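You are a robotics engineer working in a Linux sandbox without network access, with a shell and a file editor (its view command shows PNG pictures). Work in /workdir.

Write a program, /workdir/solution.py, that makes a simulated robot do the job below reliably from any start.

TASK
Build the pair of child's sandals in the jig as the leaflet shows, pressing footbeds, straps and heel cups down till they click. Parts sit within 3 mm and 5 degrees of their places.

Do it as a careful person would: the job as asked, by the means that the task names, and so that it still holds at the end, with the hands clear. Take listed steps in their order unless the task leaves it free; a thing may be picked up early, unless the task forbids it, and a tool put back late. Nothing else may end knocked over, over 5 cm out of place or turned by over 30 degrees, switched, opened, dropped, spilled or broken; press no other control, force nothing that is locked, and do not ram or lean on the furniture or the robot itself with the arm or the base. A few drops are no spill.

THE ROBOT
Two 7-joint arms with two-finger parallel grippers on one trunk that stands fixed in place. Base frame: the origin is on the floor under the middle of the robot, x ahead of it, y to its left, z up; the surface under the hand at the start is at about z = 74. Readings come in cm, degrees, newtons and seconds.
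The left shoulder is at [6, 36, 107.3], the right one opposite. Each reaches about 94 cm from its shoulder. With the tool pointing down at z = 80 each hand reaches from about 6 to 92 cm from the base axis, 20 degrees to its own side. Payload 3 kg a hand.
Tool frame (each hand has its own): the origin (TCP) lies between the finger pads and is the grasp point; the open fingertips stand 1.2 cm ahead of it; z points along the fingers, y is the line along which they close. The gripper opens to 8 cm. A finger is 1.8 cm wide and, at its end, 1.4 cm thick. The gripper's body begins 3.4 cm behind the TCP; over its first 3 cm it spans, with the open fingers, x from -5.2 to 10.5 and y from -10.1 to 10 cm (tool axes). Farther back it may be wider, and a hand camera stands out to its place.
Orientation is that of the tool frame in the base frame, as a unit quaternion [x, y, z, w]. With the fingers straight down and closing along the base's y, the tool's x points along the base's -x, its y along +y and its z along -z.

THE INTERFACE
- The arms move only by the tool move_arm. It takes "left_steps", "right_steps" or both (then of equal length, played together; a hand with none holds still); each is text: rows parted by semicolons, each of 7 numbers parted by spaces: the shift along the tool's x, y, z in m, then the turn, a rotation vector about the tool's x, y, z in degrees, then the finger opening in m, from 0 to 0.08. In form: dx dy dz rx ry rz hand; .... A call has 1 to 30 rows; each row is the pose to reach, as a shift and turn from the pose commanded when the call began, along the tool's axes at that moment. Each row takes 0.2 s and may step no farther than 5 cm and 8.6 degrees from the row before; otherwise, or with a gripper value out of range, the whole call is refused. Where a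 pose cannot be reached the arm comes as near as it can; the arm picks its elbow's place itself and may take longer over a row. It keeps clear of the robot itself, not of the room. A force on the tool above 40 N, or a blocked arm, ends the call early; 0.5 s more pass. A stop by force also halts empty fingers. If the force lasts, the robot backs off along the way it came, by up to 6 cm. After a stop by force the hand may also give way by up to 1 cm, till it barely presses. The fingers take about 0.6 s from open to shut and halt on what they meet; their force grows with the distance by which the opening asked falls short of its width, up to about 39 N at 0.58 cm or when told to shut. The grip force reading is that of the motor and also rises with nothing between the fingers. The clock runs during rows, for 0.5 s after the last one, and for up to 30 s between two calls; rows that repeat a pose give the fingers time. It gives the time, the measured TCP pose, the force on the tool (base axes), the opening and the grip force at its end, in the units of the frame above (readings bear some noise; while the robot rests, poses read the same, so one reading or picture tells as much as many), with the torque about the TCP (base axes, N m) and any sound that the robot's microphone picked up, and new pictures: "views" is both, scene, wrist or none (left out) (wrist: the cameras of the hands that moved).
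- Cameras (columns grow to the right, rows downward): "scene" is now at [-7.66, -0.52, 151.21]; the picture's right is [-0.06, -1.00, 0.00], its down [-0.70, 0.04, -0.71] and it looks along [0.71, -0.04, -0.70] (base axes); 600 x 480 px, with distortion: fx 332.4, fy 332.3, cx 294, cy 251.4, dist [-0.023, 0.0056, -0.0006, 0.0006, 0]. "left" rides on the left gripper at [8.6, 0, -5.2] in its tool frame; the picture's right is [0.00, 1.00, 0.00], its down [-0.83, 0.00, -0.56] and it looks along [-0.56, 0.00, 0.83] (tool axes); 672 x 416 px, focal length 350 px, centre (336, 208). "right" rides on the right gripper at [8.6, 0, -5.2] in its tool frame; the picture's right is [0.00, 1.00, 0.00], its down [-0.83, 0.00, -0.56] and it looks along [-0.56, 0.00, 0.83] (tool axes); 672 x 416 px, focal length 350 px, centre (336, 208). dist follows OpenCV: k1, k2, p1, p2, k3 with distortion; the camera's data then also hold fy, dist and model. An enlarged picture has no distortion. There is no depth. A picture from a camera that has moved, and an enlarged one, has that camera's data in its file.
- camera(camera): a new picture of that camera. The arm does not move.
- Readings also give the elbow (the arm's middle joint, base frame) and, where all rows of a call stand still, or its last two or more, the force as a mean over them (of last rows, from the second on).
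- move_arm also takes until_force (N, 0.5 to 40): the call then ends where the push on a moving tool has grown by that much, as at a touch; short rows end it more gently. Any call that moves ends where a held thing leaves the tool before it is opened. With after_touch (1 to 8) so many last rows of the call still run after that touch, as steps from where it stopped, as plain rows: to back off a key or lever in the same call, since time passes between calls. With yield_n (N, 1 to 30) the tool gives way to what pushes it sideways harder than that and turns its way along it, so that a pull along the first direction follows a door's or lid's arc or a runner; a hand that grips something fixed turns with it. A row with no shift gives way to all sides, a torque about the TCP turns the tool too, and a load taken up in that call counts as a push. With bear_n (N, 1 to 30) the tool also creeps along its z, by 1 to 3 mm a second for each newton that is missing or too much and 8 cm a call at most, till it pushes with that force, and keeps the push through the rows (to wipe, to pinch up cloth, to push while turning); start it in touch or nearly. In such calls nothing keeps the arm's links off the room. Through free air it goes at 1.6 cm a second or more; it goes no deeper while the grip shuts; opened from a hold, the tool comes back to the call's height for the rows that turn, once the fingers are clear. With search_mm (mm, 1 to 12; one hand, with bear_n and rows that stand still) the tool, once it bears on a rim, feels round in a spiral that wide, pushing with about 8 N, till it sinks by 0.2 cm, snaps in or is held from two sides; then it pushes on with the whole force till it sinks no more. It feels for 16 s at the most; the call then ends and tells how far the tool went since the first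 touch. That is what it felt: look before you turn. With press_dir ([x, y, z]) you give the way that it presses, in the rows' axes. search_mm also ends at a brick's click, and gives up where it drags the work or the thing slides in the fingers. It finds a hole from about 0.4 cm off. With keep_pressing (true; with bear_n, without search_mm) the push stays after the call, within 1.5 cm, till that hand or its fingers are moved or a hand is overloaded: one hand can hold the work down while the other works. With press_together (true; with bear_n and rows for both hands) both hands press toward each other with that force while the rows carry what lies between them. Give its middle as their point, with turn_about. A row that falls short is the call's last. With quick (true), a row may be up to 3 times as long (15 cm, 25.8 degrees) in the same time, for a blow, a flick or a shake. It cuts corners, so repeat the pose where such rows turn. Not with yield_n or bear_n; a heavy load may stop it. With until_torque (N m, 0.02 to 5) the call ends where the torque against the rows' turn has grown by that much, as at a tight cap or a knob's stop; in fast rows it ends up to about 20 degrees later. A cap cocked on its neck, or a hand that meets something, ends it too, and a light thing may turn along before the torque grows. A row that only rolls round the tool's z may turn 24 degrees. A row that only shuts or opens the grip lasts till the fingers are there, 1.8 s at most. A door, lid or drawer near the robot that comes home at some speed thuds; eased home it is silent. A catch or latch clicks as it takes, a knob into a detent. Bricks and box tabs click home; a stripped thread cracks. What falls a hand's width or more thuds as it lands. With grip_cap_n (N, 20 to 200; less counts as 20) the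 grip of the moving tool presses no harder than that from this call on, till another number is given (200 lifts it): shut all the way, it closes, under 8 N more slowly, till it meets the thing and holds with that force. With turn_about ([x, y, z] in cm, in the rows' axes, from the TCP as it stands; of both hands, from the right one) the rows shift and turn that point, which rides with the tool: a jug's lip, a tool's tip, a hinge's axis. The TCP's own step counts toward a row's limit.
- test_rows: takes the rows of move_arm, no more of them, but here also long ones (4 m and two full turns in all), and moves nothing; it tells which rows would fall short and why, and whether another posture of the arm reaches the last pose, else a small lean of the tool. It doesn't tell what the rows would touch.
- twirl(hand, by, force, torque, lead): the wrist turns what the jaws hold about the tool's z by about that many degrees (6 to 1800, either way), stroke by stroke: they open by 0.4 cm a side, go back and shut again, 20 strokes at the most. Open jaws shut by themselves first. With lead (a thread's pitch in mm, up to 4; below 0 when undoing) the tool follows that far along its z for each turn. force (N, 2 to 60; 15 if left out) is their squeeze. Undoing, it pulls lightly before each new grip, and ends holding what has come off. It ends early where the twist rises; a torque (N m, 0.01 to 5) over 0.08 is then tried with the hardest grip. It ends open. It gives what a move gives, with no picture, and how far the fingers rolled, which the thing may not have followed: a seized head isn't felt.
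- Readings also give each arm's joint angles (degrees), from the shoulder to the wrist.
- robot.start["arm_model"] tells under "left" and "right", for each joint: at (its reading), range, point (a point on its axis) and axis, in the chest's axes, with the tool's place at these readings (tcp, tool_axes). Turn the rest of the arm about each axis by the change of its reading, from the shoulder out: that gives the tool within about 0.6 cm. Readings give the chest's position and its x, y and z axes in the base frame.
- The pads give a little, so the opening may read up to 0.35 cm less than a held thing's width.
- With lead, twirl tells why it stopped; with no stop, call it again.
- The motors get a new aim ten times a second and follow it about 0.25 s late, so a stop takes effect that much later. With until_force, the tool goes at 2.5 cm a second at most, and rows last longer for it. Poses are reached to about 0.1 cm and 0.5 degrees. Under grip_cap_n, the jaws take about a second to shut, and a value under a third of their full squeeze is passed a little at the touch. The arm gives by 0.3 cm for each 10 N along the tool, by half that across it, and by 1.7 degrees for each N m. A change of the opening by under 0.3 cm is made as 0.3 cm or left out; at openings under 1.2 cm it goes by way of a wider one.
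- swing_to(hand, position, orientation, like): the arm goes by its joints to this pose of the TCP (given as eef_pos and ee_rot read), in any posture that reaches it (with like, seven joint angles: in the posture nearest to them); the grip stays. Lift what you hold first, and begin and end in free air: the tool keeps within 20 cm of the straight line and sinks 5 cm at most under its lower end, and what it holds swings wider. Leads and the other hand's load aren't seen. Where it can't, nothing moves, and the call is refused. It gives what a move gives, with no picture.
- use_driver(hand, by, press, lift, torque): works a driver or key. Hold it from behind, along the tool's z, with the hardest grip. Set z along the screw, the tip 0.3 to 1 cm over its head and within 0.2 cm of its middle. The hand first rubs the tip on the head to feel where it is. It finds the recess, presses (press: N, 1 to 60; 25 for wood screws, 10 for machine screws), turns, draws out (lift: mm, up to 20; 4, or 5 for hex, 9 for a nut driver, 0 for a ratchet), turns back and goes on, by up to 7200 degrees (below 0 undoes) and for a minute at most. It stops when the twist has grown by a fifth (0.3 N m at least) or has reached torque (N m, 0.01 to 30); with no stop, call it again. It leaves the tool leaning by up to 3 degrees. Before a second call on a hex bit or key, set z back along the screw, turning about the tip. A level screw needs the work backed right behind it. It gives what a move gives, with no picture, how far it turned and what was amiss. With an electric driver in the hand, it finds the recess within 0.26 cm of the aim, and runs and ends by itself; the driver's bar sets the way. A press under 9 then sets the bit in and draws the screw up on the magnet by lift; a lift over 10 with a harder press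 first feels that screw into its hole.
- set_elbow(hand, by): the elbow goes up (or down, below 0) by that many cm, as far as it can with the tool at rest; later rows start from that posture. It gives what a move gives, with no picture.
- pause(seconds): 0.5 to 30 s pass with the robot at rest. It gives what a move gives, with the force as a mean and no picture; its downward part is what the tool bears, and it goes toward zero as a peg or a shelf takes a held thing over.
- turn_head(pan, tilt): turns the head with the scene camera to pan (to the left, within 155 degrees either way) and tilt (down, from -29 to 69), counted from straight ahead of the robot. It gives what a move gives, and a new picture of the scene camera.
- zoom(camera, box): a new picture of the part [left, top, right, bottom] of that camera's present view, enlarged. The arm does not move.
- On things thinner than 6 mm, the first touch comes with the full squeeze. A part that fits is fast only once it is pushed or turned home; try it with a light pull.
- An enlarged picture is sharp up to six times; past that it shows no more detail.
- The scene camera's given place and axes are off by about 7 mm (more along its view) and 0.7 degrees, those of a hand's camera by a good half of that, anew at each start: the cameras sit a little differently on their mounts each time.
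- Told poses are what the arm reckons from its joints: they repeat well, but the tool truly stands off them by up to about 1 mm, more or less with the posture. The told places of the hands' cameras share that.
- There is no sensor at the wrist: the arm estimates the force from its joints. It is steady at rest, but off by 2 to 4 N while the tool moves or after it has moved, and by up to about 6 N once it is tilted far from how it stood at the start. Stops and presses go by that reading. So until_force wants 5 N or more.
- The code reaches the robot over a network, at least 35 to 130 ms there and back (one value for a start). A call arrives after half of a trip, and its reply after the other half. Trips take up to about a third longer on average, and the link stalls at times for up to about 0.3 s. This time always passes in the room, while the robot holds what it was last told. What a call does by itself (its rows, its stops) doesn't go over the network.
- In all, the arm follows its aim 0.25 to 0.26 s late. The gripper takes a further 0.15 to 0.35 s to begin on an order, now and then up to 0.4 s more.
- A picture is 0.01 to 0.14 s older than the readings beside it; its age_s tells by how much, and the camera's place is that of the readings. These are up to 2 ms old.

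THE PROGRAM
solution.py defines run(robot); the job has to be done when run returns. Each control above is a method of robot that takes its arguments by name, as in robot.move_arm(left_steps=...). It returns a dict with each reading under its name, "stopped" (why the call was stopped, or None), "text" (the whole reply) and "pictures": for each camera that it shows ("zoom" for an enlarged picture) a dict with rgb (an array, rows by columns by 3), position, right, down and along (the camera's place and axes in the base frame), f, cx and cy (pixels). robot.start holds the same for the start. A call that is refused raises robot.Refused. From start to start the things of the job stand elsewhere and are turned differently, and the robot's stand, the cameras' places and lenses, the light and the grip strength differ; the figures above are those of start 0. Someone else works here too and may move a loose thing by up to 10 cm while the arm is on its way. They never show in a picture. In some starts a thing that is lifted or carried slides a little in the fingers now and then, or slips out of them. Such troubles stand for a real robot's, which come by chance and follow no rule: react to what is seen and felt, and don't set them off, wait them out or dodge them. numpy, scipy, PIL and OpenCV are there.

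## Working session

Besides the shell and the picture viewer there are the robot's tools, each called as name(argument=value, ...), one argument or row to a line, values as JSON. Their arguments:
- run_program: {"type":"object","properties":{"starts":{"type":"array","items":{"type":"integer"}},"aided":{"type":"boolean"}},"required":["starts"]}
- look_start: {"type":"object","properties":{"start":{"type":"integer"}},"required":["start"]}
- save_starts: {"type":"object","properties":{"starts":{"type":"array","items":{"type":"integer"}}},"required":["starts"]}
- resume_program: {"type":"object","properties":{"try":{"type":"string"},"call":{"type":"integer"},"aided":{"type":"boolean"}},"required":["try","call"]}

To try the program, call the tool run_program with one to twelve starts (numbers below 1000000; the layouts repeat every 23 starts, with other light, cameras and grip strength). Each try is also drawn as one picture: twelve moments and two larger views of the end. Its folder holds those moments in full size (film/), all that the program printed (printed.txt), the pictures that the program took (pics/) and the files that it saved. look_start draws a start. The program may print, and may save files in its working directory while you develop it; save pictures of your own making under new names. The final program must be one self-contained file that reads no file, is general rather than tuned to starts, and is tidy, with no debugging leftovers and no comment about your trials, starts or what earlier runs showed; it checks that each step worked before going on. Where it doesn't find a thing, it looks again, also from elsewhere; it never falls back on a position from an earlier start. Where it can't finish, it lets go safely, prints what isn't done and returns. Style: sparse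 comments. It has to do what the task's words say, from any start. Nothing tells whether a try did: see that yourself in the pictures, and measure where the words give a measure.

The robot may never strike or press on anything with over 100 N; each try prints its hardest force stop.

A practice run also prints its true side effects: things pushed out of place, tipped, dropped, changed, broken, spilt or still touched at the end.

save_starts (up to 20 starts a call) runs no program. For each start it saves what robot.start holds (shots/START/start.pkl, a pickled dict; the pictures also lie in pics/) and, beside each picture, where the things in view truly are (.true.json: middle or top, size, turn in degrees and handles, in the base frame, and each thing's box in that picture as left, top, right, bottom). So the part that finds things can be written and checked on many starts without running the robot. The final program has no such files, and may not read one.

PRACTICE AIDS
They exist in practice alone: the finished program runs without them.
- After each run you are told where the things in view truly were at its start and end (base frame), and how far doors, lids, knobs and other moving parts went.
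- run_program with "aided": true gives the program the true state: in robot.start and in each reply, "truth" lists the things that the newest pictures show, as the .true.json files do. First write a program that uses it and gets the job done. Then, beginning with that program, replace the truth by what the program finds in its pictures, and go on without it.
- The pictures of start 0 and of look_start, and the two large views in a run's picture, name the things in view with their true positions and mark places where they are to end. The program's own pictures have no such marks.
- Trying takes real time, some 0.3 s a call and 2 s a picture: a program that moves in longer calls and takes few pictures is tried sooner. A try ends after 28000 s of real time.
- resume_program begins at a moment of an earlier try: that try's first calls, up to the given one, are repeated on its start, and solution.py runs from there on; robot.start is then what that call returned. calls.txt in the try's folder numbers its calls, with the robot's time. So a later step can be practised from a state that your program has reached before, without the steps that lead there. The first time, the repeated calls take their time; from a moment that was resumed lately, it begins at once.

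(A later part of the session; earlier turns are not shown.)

run_program(
  starts=[4,7,8,9,10],
)

```text
start 4: the program ran to its end; ended at 936 s after 522 calls; force stops 0; side effects: none; picture: runs/019_start4/film.png
truly, at the start (base frame, cm): white left-foot outsole middle [66.1, 23.6, 74.8], turned -92.0 degrees; blue heel pad middle [62.0, 32.4, 74.8], turned -99.0 degrees; white right-foot outsole middle [64.1, 11.9, 74.8], turned -62.0 degrees; blue heel pad middle [80.8, 34.5, 74.8], turned -114.0 degrees; yellow left-foot footbed middle [67.3, -21.7, 74.6], turned -101.0 degrees; pink toe strap middle [78.5, 26.7, 75.9], turned -61.0 degrees; teal instep strap middle [80.4, -21.9, 76.4], turned -83.0 degrees; purple heel cup middle [68.9, -43.8, 75.7], turned -97.0 degrees; yellow right-foot footbed middle [67.1, -32.2, 74.6], turned -94.0 degrees; pink toe strap middle [81.2, 12.9, 75.9], turned -115.0 degrees; teal instep strap middle [79.5, -30.0, 76.4], turned -73.0 degrees; purple heel cup middle [75.7, -45.4, 75.7], turned -95.0 degrees; door lever middle [38.1, 61.8, 102.1], turned to -0.0 degrees (shut 0.0, open 40.0)
truly, at the end (base frame, cm): white left-foot outsole middle [74.9, -1.1, 75.6], turned -90.0 degrees; blue heel pad middle [69.6, -11.5, 76.2], turned -86.0 degrees; white right-foot outsole middle [74.8, -11.6, 75.6], turned -90.0 degrees; blue heel pad middle [69.6, -1.1, 76.2], turned -136.0 degrees; yellow left-foot footbed middle [74.9, -1.1, 76.4], turned -90.0 degrees; pink toe strap middle [78.5, -1.2, 78.1], turned -90.0 degrees; teal instep strap middle [74.3, -1.2, 78.6], turned -90.0 degrees; purple heel cup middle [68.8, -1.2, 77.9], turned -90.0 degrees; yellow right-foot footbed middle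 [74.8, -11.6, 76.4], turned -90.0 degrees; pink toe strap middle [78.4, -11.5, 78.1], turned 90.0 degrees; teal instep strap middle [74.2, -11.5, 78.6], turned -90.0 degrees; purple heel cup middle [68.7, -11.6, 77.9], turned -90.0 degrees; door lever middle [38.1, 61.8, 102.1], turned to -0.0 degrees (shut 0.0, open 40.0)
truly, parts that move: door lever turns from 0 (shut) to 40 (open) degrees: -0 at the start, -0 to -0 on the way, -0 at the end
TROUBLE the instep strap is not in the fingers as it should be 338
REVIEW []
TROUBLE the instep strap is not where it was 349
EXAMINED instep strap [87.7, -16.4, 75.5] 0 365
EXAMINED instep strap [84.5, 11.0, 75.5] 0 377
EXAMINED instep strap [85.2, -24.2, 75.5] 0 390
EXAMINED instep strap [82.3, -31.8, 76.3] 3 instep strap [82.4, -31.8, 78.8, -179.1, -0.4, 145.5] 0.99 406
RIGHTING 179.03 90.0 False
EXAMINED instep strap [57.9, 20.9, 75.1] 3 instep strap [58.0, 18.2, 75.2, -108.5, -90.0, 17.8] 1.0 433
RIGHTING 90.0 0.0 True
SLID instep strap [0.0, -0.0, -0.0, -0.1, 0.6, -0.0] 0.79 0.94 457
REVIEW []
cpu 40 calls 522

start 7: the program ran to its end; ended at 686 s after 422 calls; force stops 0; side effects: none; picture: runs/019_start7/film.png
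truly, at the start (base frame, cm): white left-foot outsole middle [68.5, 18.7, 74.8], turned -101.0 degrees; blue heel pad middle [62.6, 28.6, 74.8], turned -118.0 degrees; white right-foot outsole middle [71.3, 9.1, 74.8], turned -95.0 degrees; blue heel pad middle [84.6, 25.7, 74.8], turned -81.0 degrees; yellow left-foot footbed middle [70.5, -27.0, 74.6], turned -85.0 degrees; pink toe strap middle [85.5, 19.2, 75.9], turned -93.0 degrees; teal instep strap middle [81.8, -28.4, 76.4], turned -94.0 degrees; purple heel cup middle [79.9, -50.1, 75.7], turned -58.0 degrees; yellow right-foot footbed middle [67.9, -36.7, 74.6], turned -96.0 degrees; pink toe strap middle [83.8, 12.0, 75.9], turned -101.0 degrees; teal instep strap middle [86.2, -38.8, 76.4], turned -69.0 degrees; purple heel cup middle [71.3, -48.5, 75.7], turned -106.0 degrees; door lever middle [43.0, 60.3, 102.1], turned to -0.0 degrees (shut 0.0, open 40.0); sandal leaflet middle [98.1, -12.9, 87.3], turned -86.0 degrees
truly, at the end (base frame, cm): white left-foot outsole middle [75.2, -5.1, 75.6], turned -94.0 degrees; blue heel pad middle [70.0, -4.8, 76.2], turned -151.0 degrees; white right-foot outsole middle [74.5, -15.5, 75.6], turned -94.0 degrees; blue heel pad middle [69.4, -15.1, 76.2], turned -66.0 degrees; yellow left-foot footbed middle [75.2, -5.1, 76.4], turned -94.0 degrees; pink toe strap middle [78.8, -5.4, 78.1], turned -94.0 degrees; teal instep strap middle [74.6, -5.1, 78.6], turned -94.0 degrees; purple heel cup middle [69.2, -4.7, 77.9], turned -94.0 degrees; yellow right-foot footbed middle [74.5, -15.5, 76.4], turned -94.0 degrees; pink toe strap middle [78.1, -15.7, 78.1], turned 86.0 degrees; teal instep strap middle [73.9, -15.4, 78.6], turned -94.0 degrees; purple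 heel cup middle [68.5, -15.1, 77.9], turned -94.0 degrees; door lever middle [43.0, 60.3, 102.1], turned to -0.0 degrees (shut 0.0, open 40.0)
truly, parts that move: door lever turns from 0 (shut) to 40 (open) degrees: -0 at the start, -0 to -0 on the way, -0 at the end
TROUBLE the left hand was stopped: stopped in row 15 (left hand): the held thi 51
REVIEW []
DRAG left outsole [73.9, -4.7, 75.0] [0.9, -0.3, 0.0]
EXAMINED left outsole [77.9, -3.7, 74.8] 3 left outsole [77.9, -3.6, 75.3, 7.1, -1.2, -11.3] 1.0 95
RIGHTING 7.22 0.0 True
SWAP heel cup
SLID heel cup [-0.0, 0.0, 1.4, 0.2, -8.3, 0.6] 0.37 0.97 402
REVIEW []
cpu 26 calls 422

start 8: the program ran to its end; ended at 888 s after 494 calls; force stops 0; side effects: none; picture: runs/019_start8/film.png
truly, at the start (base frame, cm): white left-foot outsole middle [64.3, 25.2, 74.8], turned -81.0 degrees; blue heel pad middle [68.7, 35.6, 74.8], turned -102.0 degrees; white right-foot outsole middle [68.4, 11.4, 74.8], turned -87.0 degrees; blue heel pad middle [62.8, 32.4, 74.8], turned -84.0 degrees; yellow left-foot footbed middle [66.1, -21.0, 74.6], turned -78.0 degrees; pink toe strap middle [77.3, 22.0, 75.9], turned -76.0 degrees; teal instep strap middle [81.0, -17.0, 76.4], turned -73.0 degrees; purple heel cup middle [69.3, -43.4, 75.7], turned -92.0 degrees; yellow right-foot footbed middle [70.6, -32.6, 74.6], turned -79.0 degrees; pink toe strap middle [82.9, 15.0, 75.9], turned -84.0 degrees; teal instep strap middle [92.2, -29.1, 76.4], turned -120.0 degrees; purple heel cup middle [79.9, -41.8, 75.7], turned -98.0 degrees; door lever middle [35.9, 62.6, 102.1], turned to -0.0 degrees (shut 0.0, open 40.0)
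truly, at the end (base frame, cm): white left-foot outsole middle [75.1, 1.2, 75.6], turned -88.0 degrees; blue heel pad middle [69.9, 1.0, 76.2], turned -128.0 degrees; white right-foot outsole middle [75.6, -9.2, 75.6], turned -87.0 degrees; blue heel pad middle [70.4, -9.4, 76.2], turned -94.0 degrees; yellow left-foot footbed middle [75.1, 1.2, 76.4], turned -88.0 degrees; pink toe strap middle [78.7, 1.3, 78.1], turned -88.0 degrees; teal instep strap middle [74.5, 1.2, 78.6], turned -88.0 degrees; purple heel cup middle [69.0, 1.0, 77.9], turned -88.0 degrees; yellow right-foot footbed middle [75.6, -9.2, 76.4], turned -87.0 degrees; pink toe strap middle [79.2, -9.0, 78.1], turned 93.0 degrees; teal instep strap middle [75.0, -9.2, 78.6], turned -88.0 degrees; purple heel cup middle [69.5, -9.4, 77.9], turned -87.0 degrees; door lever middle [35.9, 62.6, 102.1], turned to -0.0 degrees (shut 0.0, open 40.0)
truly, parts that move: door lever turns from 0 (shut) to 40 (open) degrees: -0 at the start, -0 to -0 on the way, -0 at the end
TROUBLE the right outsole is hemmed in 65
EXAMINED right outsole [68.2, 11.4, 74.5] 3 right outsole [68.5, 11.5, 74.0, 0.3, -0.1, 2.9] 1.0 75
TROUBLE the right outsole is hemmed in 79
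EXAMINED right outsole [68.2, 11.4, 74.5] 3 right outsole [68.5, 11.5, 74.0, 0.2, -0.0, 2.9] 1.0 89
TROUBLE the right outsole is hemmed in 94
EXAMINED right outsole [68.2, 11.4, 74.5] 3 right outsole [68.4, 11.5, 74.0, 0.2, -0.1, 2.9] 1.0 104
  SEARCHED [-0.1, 0.0, 0.2, -0.3, -1.0, -0.4] [1.0, 0.6, 0.6]
  SEARCHED [-0.0, -0.0, 0.7, 0.8, -0.8, -0.3] [1.4, 1.4, -1.2]
TROUBLE the instep strap would not go in 333
REVIEW []
  SEARCHED [-0.9, -0.1, 0.7, 1.2, -1.1, -1.2] [2.1, 2.0, 8.2]
TROUBLE the instep strap would not go in 366
REVIEW []
REVIEW []
cpu 35 calls 494

start 9: the program ran to its end; ended at 756 s after 435 calls; force stops 0; side effects: none; picture: runs/019_start9/film.png
truly, at the start (base frame, cm): white left-foot outsole middle [67.4, 15.3, 74.8], turned -91.0 degrees; blue heel pad middle [67.2, 24.9, 74.8], turned -121.0 degrees; white right-foot outsole middle [69.8, 4.2, 74.8], turned -110.0 degrees; blue heel pad middle [75.9, 24.0, 74.8], turned -73.0 degrees; yellow left-foot footbed middle [66.1, -27.4, 74.6], turned -93.0 degrees; pink toe strap middle [80.7, 16.8, 75.9], turned -68.0 degrees; teal instep strap middle [80.7, -27.0, 76.4], turned -94.0 degrees; purple heel cup middle [62.7, -52.9, 75.7], turned -102.0 degrees; yellow right-foot footbed middle [61.3, -39.6, 74.6], turned -85.0 degrees; pink toe strap middle [83.6, 3.8, 75.9], turned -70.0 degrees; teal instep strap middle [75.9, -39.3, 76.4], turned -110.0 degrees; purple heel cup middle [68.9, -52.4, 75.7], turned -131.0 degrees; door lever middle [42.5, 58.0, 102.1], turned to -0.0 degrees (shut 0.0, open 40.0)
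truly, at the end (base frame, cm): white left-foot outsole middle [75.5, -7.0, 75.6], turned -93.0 degrees; blue heel pad middle [70.3, -6.7, 76.2], turned -143.0 degrees; white right-foot outsole middle [74.9, -17.3, 75.6], turned -94.0 degrees; blue heel pad middle [69.7, -17.0, 76.2], turned -59.0 degrees; yellow left-foot footbed middle [75.5, -7.0, 76.4], turned -93.0 degrees; pink toe strap middle [79.1, -7.2, 78.1], turned -93.0 degrees; teal instep strap middle [74.9, -7.0, 78.6], turned 87.0 degrees; purple heel cup middle [69.4, -6.7, 77.9], turned -93.0 degrees; yellow right-foot footbed middle [74.9, -17.3, 76.4], turned -93.0 degrees; pink toe strap middle [78.5, -17.5, 78.1], turned -93.0 degrees; teal instep strap middle [74.3, -17.2, 78.6], turned -93.0 degrees; purple heel cup middle [68.8, -16.9, 77.9], turned -93.0 degrees; door lever middle [42.5, 58.0, 102.1], turned to -0.0 degrees (shut 0.0, open 40.0)
truly, parts that move: door lever turns from 0 (shut) to 40 (open) degrees: -0 at the start, -0 to -0 on the way, -0 at the end
TROUBLE the right hand was stopped: stopped in row 3 (right hand): the held th 54
REVIEW []
DRAG left outsole [75.0, -9.8, 75.0] [0.2, 1.0, 0.0]
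EXAMINED left outsole [75.4, -6.9, 74.6] 3 left outsole [75.5, -6.9, 74.8, 0.1, -0.2, -3.4] 0.99 97
RIGHTING 0.25 0.0 True
SLID heel pad [0.1, 0.0, 0.3, -0.2, 0.8, 0.6] 0.0 1.0 159
TROUBLE the right hand was stopped: stopped in row 12 (right hand): the held t 390
EXAMINED heel cup [72.6, -39.2, 75.4] 3 heel cup [71.1, -37.8, 74.7, 44.6, 89.2, 7.1] 0.96 405
REVIEW []
RIGHTING 89.4 0.0 True
REVIEW []
cpu 34 calls 435

start 10: the program ran to its end; ended at 700 s after 407 calls; force stops 0; side effects: none; picture: runs/019_start10/film.png
truly, at the start (base frame, cm): white left-foot outsole middle [64.6, 26.2, 74.8], turned -72.0 degrees; blue heel pad middle [77.2, 25.8, 74.8], turned -118.0 degrees; white right-foot outsole middle [67.7, 13.2, 74.8], turned -95.0 degrees; blue heel pad middle [78.5, 34.2, 74.8], turned -48.0 degrees; yellow left-foot footbed middle [68.8, -16.6, 74.6], turned -101.0 degrees; pink toe strap middle [84.0, 29.2, 75.9], turned -89.0 degrees; teal instep strap middle [84.4, -15.4, 76.4], turned -103.0 degrees; purple heel cup middle [63.6, -40.4, 75.7], turned -119.0 degrees; yellow right-foot footbed middle [65.4, -27.9, 74.6], turned -80.0 degrees; pink toe strap middle [81.3, 15.3, 75.9], turned -111.0 degrees; teal instep strap middle [79.3, -29.1, 76.4], turned -113.0 degrees; purple heel cup middle [77.4, -42.3, 75.7], turned -55.0 degrees; door lever middle [34.0, 64.4, 102.1], turned to -0.0 degrees (shut 0.0, open 40.0)
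truly, at the end (base frame, cm): white left-foot outsole middle [75.3, 4.3, 75.6], turned -86.0 degrees; blue heel pad middle [70.1, 3.9, 76.2], turned -142.0 degrees; white right-foot outsole middle [76.1, -6.0, 75.6], turned -86.0 degrees; blue heel pad middle [70.9, -6.4, 76.2], turned -74.0 degrees; yellow left-foot footbed middle [75.3, 4.3, 76.4], turned -86.0 degrees; pink toe strap middle [78.9, 4.5, 78.1], turned -86.0 degrees; teal instep strap middle [74.7, 4.2, 78.6], turned -86.0 degrees; purple heel cup middle [69.3, 3.8, 77.9], turned -86.0 degrees; yellow right-foot footbed middle [76.1, -6.0, 76.4], turned -86.0 degrees; pink toe strap middle [79.7, -5.8, 78.1], turned -86.0 degrees; teal instep strap middle [75.5, -6.1, 78.6], turned -86.0 degrees; purple heel cup middle [70.0, -6.4, 77.9], turned -86.0 degrees; door lever middle [34.0, 64.4, 102.1], turned to -0.0 degrees (shut 0.0, open 40.0)
truly, parts that move: door lever turns from 0 (shut) to 40 (open) degrees: -0 at the start, -0 to -0 on the way, -0 at the end
TROUBLE the right outsole is hemmed in 67
EXAMINED right outsole [67.4, 13.2, 74.5] 3 right outsole [67.7, 13.3, 74.0, -0.3, -0.1, -5.4] 1.0 77
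TROUBLE the right outsole is hemmed in 82
EXAMINED right outsole [67.4, 13.3, 74.5] 3 right outsole [67.7, 13.3, 74.0, -0.3, -0.1, -5.4] 1.0 92
TROUBLE the left footbed does not lie as it seemed to 160
EXAMINED left footbed [63.2, -18.8, 74.5] 3 left footbed [63.4, -18.8, 74.0, 0.3, 0.0, -15.0] 1.0 169
  SEARCHED [0.0, -0.2, 0.2, 0.7, -0.9, 0.2] [0.0, 3.5, 1.5]
REVIEW []
cpu 28 calls 407
```

```bash
cd /workdir && cp dev/core.py dev/core_v4.py; f(){ sed -n "/PLAN $2/,/PLAN $3/p" runs/$1/log.txt | grep -vE "base |force$|^pick|side" | sed 's/, / /g' | cut -c1-100; }; f 019_start4 instep heel | head -18; echo; f 019_start8 instep heel | head -30; echo; f 019_start7 "heel cup" xx | grep -B4 -A3 SLID; ls runs/019_start4/dbg | sed -n '/32[0-9]/,/37[0-9]/p' | tr '\n' ' '; ls runs/019_start8/dbg | sed -n '/31[0-9]/,/37[0-9]/p' | tr '\n' ' '
```

```text
PLAN instep strap 1 9.69 False right [0.0 3.2 0.0 -0.0] 6.06 268
  gripped [0.01 0.0 0.01 0.22 0.08 -0.43] 1.0 2.13 0.02
  grip 1 [0.01 0.02 0.0 0.1 0.02 0.16] 0.99 8.79 2.13 -0.0 280
PLAN instep strap -1 0.64 True right [0.0 2.25 0.0 -0.0] 6.13 284
  gripped [0.06 0.03 0.07 0.05 -0.27 -0.18] 0.99 2.27 -0.01
  grip 1 [0.07 -0.02 0.08 -0.0 0.41 0.16] 0.9 7.96 4.72 0.0 299
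  grip 2 [-0.07 -0.01 0.13 -0.34 -0.21 -0.1] 1.0 20.44 4.72 0.01 303
  grip 1 [-0.0 0.01 0.01 0.06 -0.14 -0.22] 0.96 8.31 4.72 0.01 306
  grip 2 [-0.01 0.0 0.01 -0.01 -0.04 0.24] 0.99 19.56 4.72 0.01 308
  in [0.03 0.06 0.15 -0.21 -0.01 0.16] [0.2 -1.3 -0.8]
  pressed 18 [0.07 0.06 0.14] [0.9 -1.1 0.7]
  pressed 27 [0.18 0.04 0.02] [-0.8 -1.2 2.3]
  centred [-0.03 -0.02 0.03 0.13 -0.01 0.16] [1.2 0.8 3.2]
sits instep strap -1 [0.01 0.01 0.02 0.39 0.31 0.05] 0.94
PLAN instep strap 1 2.43 True right [0.0 2.6 0.0 -0.0] 6.13 319
  gripped [0.02 -0.01 0.08 -0.13 0.1 0.01] 0.99 2.24 0.0
  grip 1 [-0.0 -0.01 0.0 -0.01 -0.04 0.07] 0.27 2.84 5.0 -0.01 334
  grip 2 [0.03 -0.04 0.01 0.3 0.68 1.39] 0.32 6.97 5.0 -0.01 338

PLAN instep strap 1 18.9 True right [-0.15 2.54 30.0 180.0] 5.33 307
  gripped [-0.01 0.02 0.04 0.16 0.01 -0.34] 0.98 2.25 -0.0
  grip 1 [0.05 -0.01 0.08 -0.02 0.27 0.14] 0.88 10.5 4.7 0.0 320
  grip 2 [0.21 0.0 -0.05 -0.1 -9.05 -0.37] 0.97 11.5 4.7 0.01 323
  grip 1 [-0.01 0.02 -0.01 -0.04 -0.31 0.61] 0.71 8.25 4.7 0.02 326
  grip 2 [-0.01 -0.01 0.02 -0.39 -0.62 -0.09] 0.89 14.35 4.7 0.02 328
  in [-0.01 0.03 0.75 0.22 0.02 -0.24] [-0.1 2.6 1.0]
  SEARCHED [-0.03 -0.03 0.74 0.79 -0.8 -0.25] [1.4 1.4 -1.2]
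TROUBLE the instep strap would not go in 333
  grip 1 [-0.0 -0.0 -0.0 0.05 0.24 -0.53] 0.6 7.22 4.7 0.02 336
REVIEW []
PLAN instep strap -1 24.66 True right [-0.52 2.55 35.0 180.0] 6.13 340
  gripped [-0.06 0.01 0.0 -0.44 -0.02 -0.23] 0.98 2.25 -0.01
  grip 1 [-0.0 0.01 0.03 -0.01 0.02 -0.29] 0.8 9.7 4.71 -0.01 353
  grip 2 [-0.05 -0.02 0.19 0.34 -6.18 1.7] 0.9 11.1 4.71 0.03 356
  grip 1 [0.0 0.02 0.0 -0.06 0.24 -1.31] 0.63 7.93 4.71 0.03 359
  grip 2 [0.26 -0.0 -0.06 -0.49 -5.22 0.34] 0.87 10.82 4.71 0.02 361
  in [0.04 0.06 0.72 0.32 -0.05 -0.07] [-1.5 1.6 0.3]
     [366] the right tool went since the first touch: [-0.98 -0.32 -0.07]
  SEARCHED [-0.91 -0.15 0.65 1.23 -1.11 -1.16] [2.1 2.0 8.2]
TROUBLE the instep strap would not go in 366
  grip 1 [-0.02 0.05 -0.03 -0.01 -0.17 -0.55] 0.7 8.83 4.71 0.02 369
REVIEW []
PLAN instep strap 1 1.06 True left [0.03 2.32 -5.0 180.0] 6.13 373
  gripped [0.22 0.04 0.09 0.12 0.1 -0.07] 1.0 2.25 -0.0
  grip 1 [0.04 -0.02 0.07 0.04 -0.46 -0.08] 0.97 12.53 4.71 0.0 388
  grip 2 [-0.09 -0.01 0.08 -0.28 0.98 0.14] 0.98 17.86 4.71 0.02 391
  grip 1 [-0.0 0.02 -0.01 0.06 -0.11 0.06] 0.96 12.04 4.71 0.01 394
  grip 2 [-0.01 0.01 -0.0 0.19 -0.2 -0.23] 0.98 17.64 4.71 0.01 396
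  in [0.01 -0.08 0.14 0.01 -0.0 0.04] [0.0 1.3 1.5]

PLAN heel cup 1 0.54 True right [-0.3 2.7 0.0 180.0] 5.88 384
  gripped [0.17 -0.02 -0.06 -0.04 0.72 -0.23] 0.98 3.22 -0.01
  grip 1 [0.0 0.02 0.01 0.06 -0.05 -0.3] 0.17 2.45 4.44 -0.02 398
  grip 2 [0.08 0.01 0.41 0.04 -7.23 0.34] 0.37 11.75 4.44 0.0 402
SLID heel cup [-0.05 0.0 1.42 0.15 -8.31 0.63] 0.37 0.97 402
  grip 1 [-0.01 -0.0 -0.0 -0.05 -0.11 -0.55] 0.98 19.26 4.44 0.01 405
  in [0.04 0.03 0.14 -0.05 -0.02 0.25] [0.2 -1.4 0.4]
  pressed 18 [0.06 0.08 0.01] [-0.3 -1.3 1.6]
322.jpg 324.jpg 328.jpg 334.jpg 338.jpg 343.jpg 357.jpg 382.jpg 394.jpg 398.jpg 401.jpg 404.jpg 406.jpg 409.jpg 411.jpg 415.jpg 419.jpg 428.jpg 431.jpg 433.jpg 437.jpg 439.jpg 443.jpg 448.jpg 452.jpg 455.jpg 457.jpg 467.jpg 471.jpg 473.jpg 477.jpg 481.jpg 484.jpg 494.jpg 496.jpg 498.jpg 502.jpg 506.jpg 509.jpg 518.jpg 521.jpg 311.jpg 315.jpg 320.jpg 323.jpg 326.jpg 328.jpg 336.jpg 342.jpg 344.jpg 348.jpg 353.jpg 356.jpg 359.jpg 361.jpg 369.jpg 377.jpg 
```

```bash
cd /workdir && ls dev runs | head -100 && wc -l dev/core.py
```

```text
dev:
boardfit.py
build.py
colors.py
core.py
core_v1.py
core_v2.py
core_v3.py
core_v4.py
debug.py
ed.py
jig.pkl
jigfit.py
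mont.py
q.pkl
replay.py
resume.py
shapefit.py
show.py
t_detect.py
t_plan.py
tr.py
vis.py
x_cup.py
xlib.py

runs:
003_start12
004_start12
005_start12
006_start12
007_start12
008_start12
009_start12
010_start12
011_start12
012_start0
012_start1
012_start12
013_start12
014_start0
014_start1
014_start12
015_start1
015_start2
016_start1
016_start2
017_start1
018_start3
018_start4
018_start5
018_start6
019_start10
019_start4
019_start7
019_start8
019_start9
1589 dev/core.py
```

```bash
cd /workdir && sed -n 1,420p dev/core.py
```

```text
"""Builds a pair of sandals in their jig. Lengths are in cm, angles in degrees, poses 4 x 4."""
from collections import Counter, namedtuple
from contextlib import suppress
from copy import copy
from itertools import product

import cv2
import numpy as np
from numpy.linalg import inv, norm
from scipy.interpolate import CubicSpline
from scipy.ndimage import gaussian_filter1d
from scipy.optimize import least_squares
from scipy.spatial.distance import cdist
from scipy.spatial.transform import Rotation


class Trouble(Exception):
    """A step did not work."""


# ---------------------------------------------------------------- poses

def frame(x=0.0, y=0.0, z=0.0, yaw=0.0):
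    c, s = np.cos(np.radians(yaw)), np.sin(np.radians(yaw))
    return np.array([[c, -s, 0, x], [s, c, 0, y], [0, 0, 1, z], [0, 0, 0, 1]])


def twist(six):
    pose = frame(*six[:3])
    pose[:3, :3] = cv2.Rodrigues(np.radians(np.array(six[3:], float)))[0]
    return pose


def untwist(pose):
    return np.r_[pose[:3, 3], Rotation.from_matrix(pose[:3, :3]).as_rotvec(degrees=True)]


def pitch(angle):
    return twist([0, 0, 0, 0, angle, 0])


def apply(pose, points):
    return points @ pose[:3, :3].T + pose[:3, 3]


def raised(pose, by):
    return frame(z=by) @ pose


def heading(pose):
    return np.degrees(np.arctan2(pose[1, 0], pose[0, 0]))


def slant(pose):
    return np.degrees(np.arccos(np.clip(pose[2, 2], -1, 1)))


def upright(pose, z):
    return frame(*pose[:2, 3], z, heading(pose))


def wrap(angle, middle=0.0):
    return (angle - middle + 180) % 360 - 180 + middle


def apart(a, b):
    """Distance and angle between two poses."""
    six = untwist(inv(a) @ b)
    return norm(six[:3]), norm(six[3:])


DOWN = np.diag([-1.0, 1, -1, 1])


def tool_pose(place, yaw=0.0, tilt=0.0, spin=0.0):
    """Fingers down, leaning ahead by tilt; a spin of 180 puts the camera on the far side."""
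    return frame(*place, yaw) @ pitch(-tilt) @ frame(yaw=spin) @ DOWN


def lean_and_spin(tool):
    axis = np.cross([0, 0, -1], tool[:3, 2])
    lean = axis / (norm(axis) + 1e-12) * np.degrees(np.arctan2(norm(axis), -tool[2, 2]))
    return lean, heading(twist([0, 0, 0, *-lean]) @ tool @ DOWN)


# ---------------------------------------------------------------- shapes
# A shape is a union of convex pieces, x toward the toe, z up from its foot.

class Shape:
    """The pieces show its colour; the extras only take up room."""

    def __init__(self, name, colour, pieces, faces=(), lines=(), turns=(0,), extras=()):
        self.name, self.colour, self.pieces = name, colour, list(pieces)
        self.faces, self.lines = faces, lines
        self.turns = [frame(yaw=turn) for turn in turns]
        self.solid = self.pieces + list(extras)
        self.points = np.vstack(self.solid)
        self.middle = (np.vstack(self.pieces).min(0) + np.vstack(self.pieces).max(0)) / 2
        self.radius = norm(self.points - self.middle, axis=1).max()
        self.height = self.points[:, 2].max()
        self.flat = self.height < self.radius / 4

    def above(self, z):
        """What shows of it when it is sunk that deep."""
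        pieces = [np.maximum(piece, [-np.inf, -np.inf, z]) for piece in self.pieces if piece[:, 2].max() > z - 0.05]
        return Shape(self.name, self.colour, pieces, self.faces)


def level(flat, z):
    return np.c_[flat, np.full(len(flat), z)]


def disc(x, y, radius, z, count=32):
    turn = np.arange(count) * 2 * np.pi / count
    return level(np.c_[x + radius * np.cos(turn), y + radius * np.sin(turn)], z)


def oblong(x, y, length, width, z):
    return level(np.array([[-1, -1], [1, -1], [1, 1], [-1, 1]]) * [length / 2, width / 2] + [x, y], z)


def block(xs, ys, zs):
    return np.array(list(product(xs, ys, zs)), float)


def post(x, y, *rings):
    return np.vstack([disc(x, y, radius, z, 12 if radius < 0.5 else 32) for radius, z in rings])


LEFT_SOLE = [
    (8.03, -0.07), (7.79, 0.99), (7.18, 1.9), (6.22, 2.6), (4.88, 3.05), (3.19, 3.23), (1.47, 3.2),
    (-0.36, 3.05), (-2.29, 2.86), (-4.13, 2.77), (-5.91, 2.62), (-6.86, 2.33), (-7.61, 1.7),
    (-7.98, 0.95), (-8.08, -0.27), (-7.9, -1.19), (-7.29, -2.02), (-6.4, -2.48), (-4.97, -2.66),
    (-3.26, -2.69), (-1.41, -2.79), (0.37, -2.98), (2.15, -3.15), (3.85, -3.14), (5.56, -2.99),
    (6.67, -2.6), (7.44, -1.98), (7.92, -1.04)]
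PINS = [(7.23, 2.6), (7.44, -2.75), (3.6, 3.67), (3.57, -3.64), (-5.95, 3.12), (-5.92, -3.1), (-8.57, 0)]
BOARD, OUTSOLE, POCKET, FOOTBED, TAB = 0.8, 1.0, 0.4, 1.2, 0.84
HEEL, CUP, INSTEP, TOE, SPACING = -5.2, -5.3, -0.6, 3.6, 5.2


def sole_outline(side, inset=0.0):
    """Anticlockwise from the toe; side is 1 for the left foot and -1 for the right."""
    knots = np.array(LEFT_SOLE + LEFT_SOLE[:1])
    curve = CubicSpline(np.arange(len(knots)), knots, bc_type="periodic")
    at = side * np.arange(112) / 4
    along = curve(at, 1) / norm(curve(at, 1), axis=1, keepdims=True)
    return (curve(at) + inset * along[:, ::-1] * [-1, 1]) * [1, side]


def sole_slices(side, *rings):
    stack = np.stack([level(sole_outline(side, inset), z) for z, inset in rings], 1)
    cuts = [0, 22, 25, 28, 31, 34, 37, 40, 56]
    return [stack[np.r_[a:b + 1, -b:1 - a]].reshape(-1, 3) for a, b in zip(cuts, cuts[1:])]


def outsole_shape(side, foot):
    peg = post(6.3, 0, (0.35, OUTSOLE), (0.3, 1.6))
    return Shape(foot + " outsole", "white", sole_slices(side, (OUTSOLE - 0.02, 0), (OUTSOLE, 0)),
                 [disc(HEEL, 0, 1.335, OUTSOLE)[::-1]], extras=sole_slices(side, (0, 0), (OUTSOLE, 0)) + [peg])


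def footbed_shape(side, foot):
    holes = [disc(HEEL, 0, 1.035, FOOTBED), oblong(-7.45, 0, 0.37, 1.07, FOOTBED)]
    for x, y, length in (TOE, 2.5, 1.67), (INSTEP, 2.255, 1.67), (CUP, 2.1, 0.87):
        holes += [oblong(x, sign * y, length, 0.37, FOOTBED) for sign in (1, -1)]
    return Shape(foot + " footbed", "yellow", sole_slices(side, (0, 0), (1.07, 0), (FOOTBED, 0.13)),
                 [hole[::-1] for hole in holes])


def tab(x, y, length, yaw=0):
    rings = [oblong(0, 0, length - 0.15, 0.09, 0)] + [oblong(0, 0, length, 0.305, z) for z in (0.19, TAB)]
    return apply(frame(x, y, 0, yaw), np.vstack(rings))


def arch(half, rise, leg, power, width):
    """A rounded band over a superellipse that rises in z from z = 0, on two straight legs."""
    turn = np.linspace(0, np.pi, 17)
    path = np.c_[half * np.sign(np.cos(turn)) * abs(np.cos(turn)) ** (2 / power),
                 rise * abs(np.sin(turn)) ** (2 / power)]
    path = np.vstack([[half, -leg], path, [-half, -leg]])
    out = np.gradient(path, axis=0)[:, ::-1] * [1, -1]
    out[:2], out[-2:] = [1, 0], [-1, 0]
    out /= norm(out, axis=1, keepdims=True)
    section = np.vstack([block((width / 2 - a, a - width / 2), (b, -b), (0,))
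                         for a, b in ((0, 0.03), (0.035, 0.11), (0.12, 0.146))])
    rings = [np.c_[section[:, 0], at + section[:, 1:2] * normal] for at, normal in zip(path, out)]
    return [np.vstack(pair) for pair in zip(rings, rings[1:])]


def strap_shape(name, colour, span, rise, top, extras=()):
    band = [piece + [0, 0, top - rise] for piece in arch(span - 0.035, rise, top - rise - TAB, 2.28, 2.29)]
    return Shape(name, colour, band + [tab(0, y, 1.6) for y in (span, -span)], turns=(0, 180), extras=extras)


def cup_shape():
    wall = [apply(frame(0.035, 0, (3.4 + TAB) / 2) @ pitch(-90), piece)
            for piece in arch(2.095, 2.19, 0.66, 2.17, 3.4 - TAB)]
    return Shape("heel cup", "purple", wall + [tab(0, 2.1, 0.8), tab(0, -2.1, 0.8), tab(-2.15, 0, 1.0, 90)])


def jig_shape():
    corners = [disc(x, y, 0.8, z, 16) for x in (9.35, -9.38) for y in (9.77, -9.77) for z in (-0.03, -BOARD)]
    lines = [level(sole_outline(side, 0.065) + [0, side * SPACING], 0) for side in (1, -1)]
    pins = [post(x, side * (y + SPACING), (0.4, 0), (0.4, 0.5), (0.25, 0.8)) for side in (1, -1) for x, y in PINS]
    return Shape("jig", "wood", [np.vstack(corners)], lines=lines, extras=pins)


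JIG = jig_shape()
FEET = {1: "left", -1: "right"}
OUTSOLES = {side: outsole_shape(side, foot) for side, foot in FEET.items()}
FOOTBEDS = {side: footbed_shape(side, foot) for side, foot in FEET.items()}
PAD = Shape("heel pad", "blue", [post(0, 0, (1.19, 0), (1.3, 0.11), (1.3, 0.37)),
                                 post(0, 0, (1.0, 0.37), (1.0, 1.35), (0.82, 1.6))], turns=range(0, 360, 15))
TOE_STRAP = strap_shape("toe strap", "pink", 2.5, 2.19, 3.41, [post(0, 0, (0.95, 3.4), (0.95, 3.75))])
INSTEP_STRAP = strap_shape("instep strap", "teal", 2.255, 3.1, 4.61)
STRAPS = (TOE_STRAP, INSTEP_STRAP)
HEEL_CUP = cup_shape()
LEAFLET = Shape("leaflet", "white", [block((z / 2, 19.3 - z / 5), (-21, 21), (z, z + 0.5)) for z in np.arange(0, 26.5, 0.5)])

# One step of the leaflet: its part for each foot, the step whose part takes it, its seat on that
# part, how deep it goes in, where and with what opening it is pressed if it clicks, how high
# above its foot the fingertips hold it and where along it they may do so.
Step = namedtuple("Step", "shapes base seat depth presses tips stations")
ALONG_SOLE = (-1.5, -2.5, -3.5, -4.5, -5.5, -0.5, 0.5, 1.5, 2.5, 3.5, 4.5)
ACROSS_BAND = (0, 0.35, -0.35)


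def both(shape):
    return dict.fromkeys(FEET, shape)


STEPS = [
    Step(OUTSOLES, None, frame(), 0.8, (), (0.22,), ALONG_SOLE),
    Step(both(PAD), 0, frame(HEEL, 0, OUTSOLE - POCKET), POCKET, (), (0.62, 0.85, -0.3, -1.2), ACROSS_BAND),
    Step(FOOTBEDS, 0, frame(0, 0, OUTSOLE), FOOTBED, ((0, 0), (-2.5, 0), (3, 0)), (0.25,), ALONG_SOLE),
    Step(both(TOE_STRAP), 2, frame(TOE, 0, FOOTBED - TAB), TAB, ((0, 0),), (1.1, 1.45, 1.8, 0.6), ACROSS_BAND),
    Step(both(INSTEP_STRAP), 2, frame(INSTEP, 0, FOOTBED - TAB), TAB, ((0, 0),), (1.05, 1.4, 2.0, 2.65), ACROSS_BAND),
    Step(both(HEEL_CUP), 2, frame(CUP, 0, FOOTBED - TAB), TAB, ((-0.7, 2.6),), (1.5, 1.9, 1.1, 0.6), (-0.3, 0.1, -0.8)),
]
KINDS = [list(dict.fromkeys(step.shapes.values())) for step in STEPS]


def title(index, side):
    return "the %s %s" % (FEET[side], STEPS[index].shapes[side].name.split(FEET[side] + " ")[-1])


class Thing:
    def __init__(self, shape, pose, quality=1.0):
        self.shape, self.pose, self.quality = shape, pose, quality

    @property
    def middle(self):
        return apply(self.pose, self.shape.middle)

    @property
    def points(self):
        return apply(self.pose, self.shape.points)

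    @property
    def solid(self):
        return [apply(self.pose, piece) for piece in self.shape.solid]


class Load(Thing):
    """A part in the fingers, with its pose in the tool frame. The foam gives in the grip."""

    def __init__(self, shape, pose, width, source):
        super().__init__(shape, pose)
        self.width, self.source, self.bias = width, source, 0.0

    def squeeze(self, arm):
        return min(1.0, (arm.width + 0.06) / self.width + self.bias)


# ---------------------------------------------------------------- the gripper, in its tool frame

CAMERA = np.array([[0, -0.827, -0.562, 8.6], [1, 0, 0, 0], [0, -0.562, 0.827, -5.28], [0, 0, 0, 1]])


def fingers(opening):
    tip = block((-0.9, 0.9), (0, 1.4), (-0.6, 1.2))
    shank = np.vstack([block((-1, 1), (0.7, 1.5), (-0.6,)), block((-1.1, 1.1), (1.0, 2.7), (-2.6, -3.4))])
    return [(piece + [0, opening / 2, 0]) * [1, sign, 1] for piece in (tip, shank) for sign in (1, -1)]


def finger_points(opening, closed):
    ys = np.linspace(closed / 2, opening / 2 + 1.4, 7)
    half = np.vstack([block(np.linspace(-0.9, 0.9, 5), ys, (1.2, -0.6)),
                      block((-1.1, 0, 1.1), (opening / 2 + 2.1,), (-1.5,)),
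                      block((-1.1, 0, 1.1), (opening / 2 + 2.7,), (-2.5,))])
    return np.vstack([half, half * [1, -1, 1]])


BODY = np.vstack([block((-2.3, 0, 2.3), np.linspace(-10, 10, 15), (-3.4,)),
                  block((-3.2, 3.2), np.linspace(-10.3, 10.3, 9), (-6.5, -10)),
                  block((-5.2, -3.6), (-1.7, 0, 1.7), (-4.7, -8.5)),
                  *[block((x,), (-1.7, 0, 1.7), (z,)) for x, z in ((9.6, -4.4), (7.6, -5.8), (11, -6.5), (5, -8))],
                  *[disc(0, 0, 6, z, 12) for z in (-13, -20, -28)]])
HAND = np.vstack([finger_points(8, 0), BODY])
PALM = [block((-2.6, 2.6), (-10.3, 10.3), (-3.4, -10)), block((5, 11), (-1.7, 1.7), (-4.4, -8))]


def grips(step, shape):
    """Ways to hold a part by its sides: cost, the tool's pose on it, its width there and whether the hold is firm."""
    ways = []
    for station, (rank, tip) in product(step.stations, enumerate(step.tips)):
        near = shape.points[abs(shape.points[:, 0] - station) < (0.9 if shape.flat else 1.6)]
        cost = 8 * abs(station - step.stations[0]) / shape.radius + 1.5 * rank ** 2
        for tilt, spin in product(range(-50, 51, 5) if shape.flat else range(-180, 180, 5), (0, 180)):
            span = near[(near[:, 2] > tip - 0.2) | (abs(tilt) > 80), 1]
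            lift = 0.9 * (abs(np.cos(np.radians(tilt))) + abs(np.sin(np.radians(tilt))))
            centre = (station, (span.max() + span.min()) / 2, tip + lift)
            ways.append((cost, tool_pose(centre, 0, tilt, spin) @ frame(z=-0.3), np.ptp(span),
                         shape not in STRAPS or tip < 1.5))
    return [np.array(column) for column in zip(*ways)]


GRIPS = {shape: grips(step, shape) for step, shapes in zip(STEPS, KINDS) for shape in shapes}


def lean_cost(down):
    """The cost of a tool whose fingers point down by that share."""
    lean = np.degrees(np.arccos(np.clip(down, -1, 1)))
    return np.where(lean < 62, (lean / 14) ** 2, np.inf)


# ---------------------------------------------------------------- seeing

# Log red/green and log blue/green of each material, counted from neutral grey.
COLOURS = {"white": (0.0, 0.0), "table": (-0.15, 0.15), "blue": (-0.72, 0.35), "teal": (-0.68, 0.0),
           "pink": (0.27, 0.03), "purple": (0.16, 0.37), "yellow": (0.05, -0.38), "wood": (0.27, -0.48)}
# The mix of red, green and blue in which a sole's top stands out most.
CONTRAST = {"white": (0, 0.5, 0.5), "yellow": (1, 0.5, -0.5)}
OUTLINE, FACE, LINE = range(3)
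Fit = namedtuple("Fit", "pose quality support information squeeze")


def chroma(rgb):
    logs = np.log(rgb + 6)
    return np.stack([logs[..., 0] - logs[..., 1], logs[..., 2] - logs[..., 1]], -1)


def colour_cast(rgb):
    """The camera's tint, judged by the table top."""
    smooth = cv2.blur(rgb.astype(np.float32), (5, 5))[::3, ::3]
    hues = chroma(smooth[smooth[..., 1] > 40]) - COLOURS["table"]
    cast = np.zeros(2)
    for radius in 0.16, 0.1, 0.06, 0.04:
        near = hues[norm(hues - cast, axis=1) < radius]
        if len(near) > 50:
            cast = np.median(near, axis=0)
    return cast


def fill(canvas, corners, value=1):
    hull = cv2.convexHull(np.clip(corners, -2e4, 2e4).astype(np.float32))
    cv2.fillConvexPoly(canvas, np.round(hull * 16).astype(np.int32), value, shift=4)


def grown(mask, pixels):
    size = 2 * max(1, int(round(pixels))) + 1
    return cv2.dilate(mask, cv2.getStructuringElement(cv2.MORPH_ELLIPSE, (size, size)))


def lookup(image, uv, outside=0):
    col, row = np.round(uv).astype(int).T
    inside = (col >= 0) & (col < image.shape[1]) & (row >= 0) & (row < image.shape[0])
    return np.where(inside, image[row * inside, col * inside], outside)


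class Shot:
    """A picture of a hand's camera."""

    def __init__(self, picture, arm):
        self.rgb = picture["rgb"].astype(np.float32)
        self.f, self.centre = picture["f"], np.array([picture["cx"], picture["cy"]])
        self.told = frame(*picture["position"])
        axes = np.stack([picture["right"], picture["down"], picture["along"]], 1)
        self.told[:3, :3] = Rotation.from_matrix(axes).as_matrix()
        self.camera = self.told @ arm.mount
        self.view = inv(self.camera)
        self.cast = arm.cast
        self.blind = self.cover([apply(arm.pose, piece) for piece in fingers(arm.width)], 0.016 * self.f)
        self.classes = {}

    def project(self, points):
        seen = apply(self.view, points)
        return self.centre + self.f * seen[..., :2] / np.maximum(seen[..., 2:], 0.5)

    def scale(self, point):
        return self.f / max(apply(self.view, point)[2], 1)

    def ray(self, uv):
        return self.camera[:3, :3] @ [*(uv - self.centre) / self.f, 1]

    def ground(self, uv, z):
        ray = self.ray(uv)
        return self.camera[:3, 3] + ray * (z - self.camera[2, 3]) / min(ray[2], -0.05)

    def cover(self, pieces, margin=0):
        mask = np.zeros(self.rgb.shape[:2], np.uint8)
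        for piece in pieces:
            if apply(self.view, piece)[:, 2].max() > 1:
                fill(mask, self.project(piece))
        return grown(mask, margin) if margin else mask

    def without(self, things):
        """The same picture with these things blanked out."""
        shot = copy(self)
        shot.blind = self.blind | self.cover([piece for thing in things for piece in thing.solid], 4)
        return shot

    def likeness(self, rgb):
        hue = chroma(rgb) - self.cast.astype(np.float32)
        weights = {}
        for name, pure in COLOURS.items():
            pure = np.float32(pure)
            share = np.clip(hue @ pure / (pure @ pure + 1e-9), 0.62, 1.6)
            weights[name] = np.exp(-((hue - share[..., None] * pure) ** 2).sum(-1) / 0.006) + 1e-30
        total = sum(weights.values())
```

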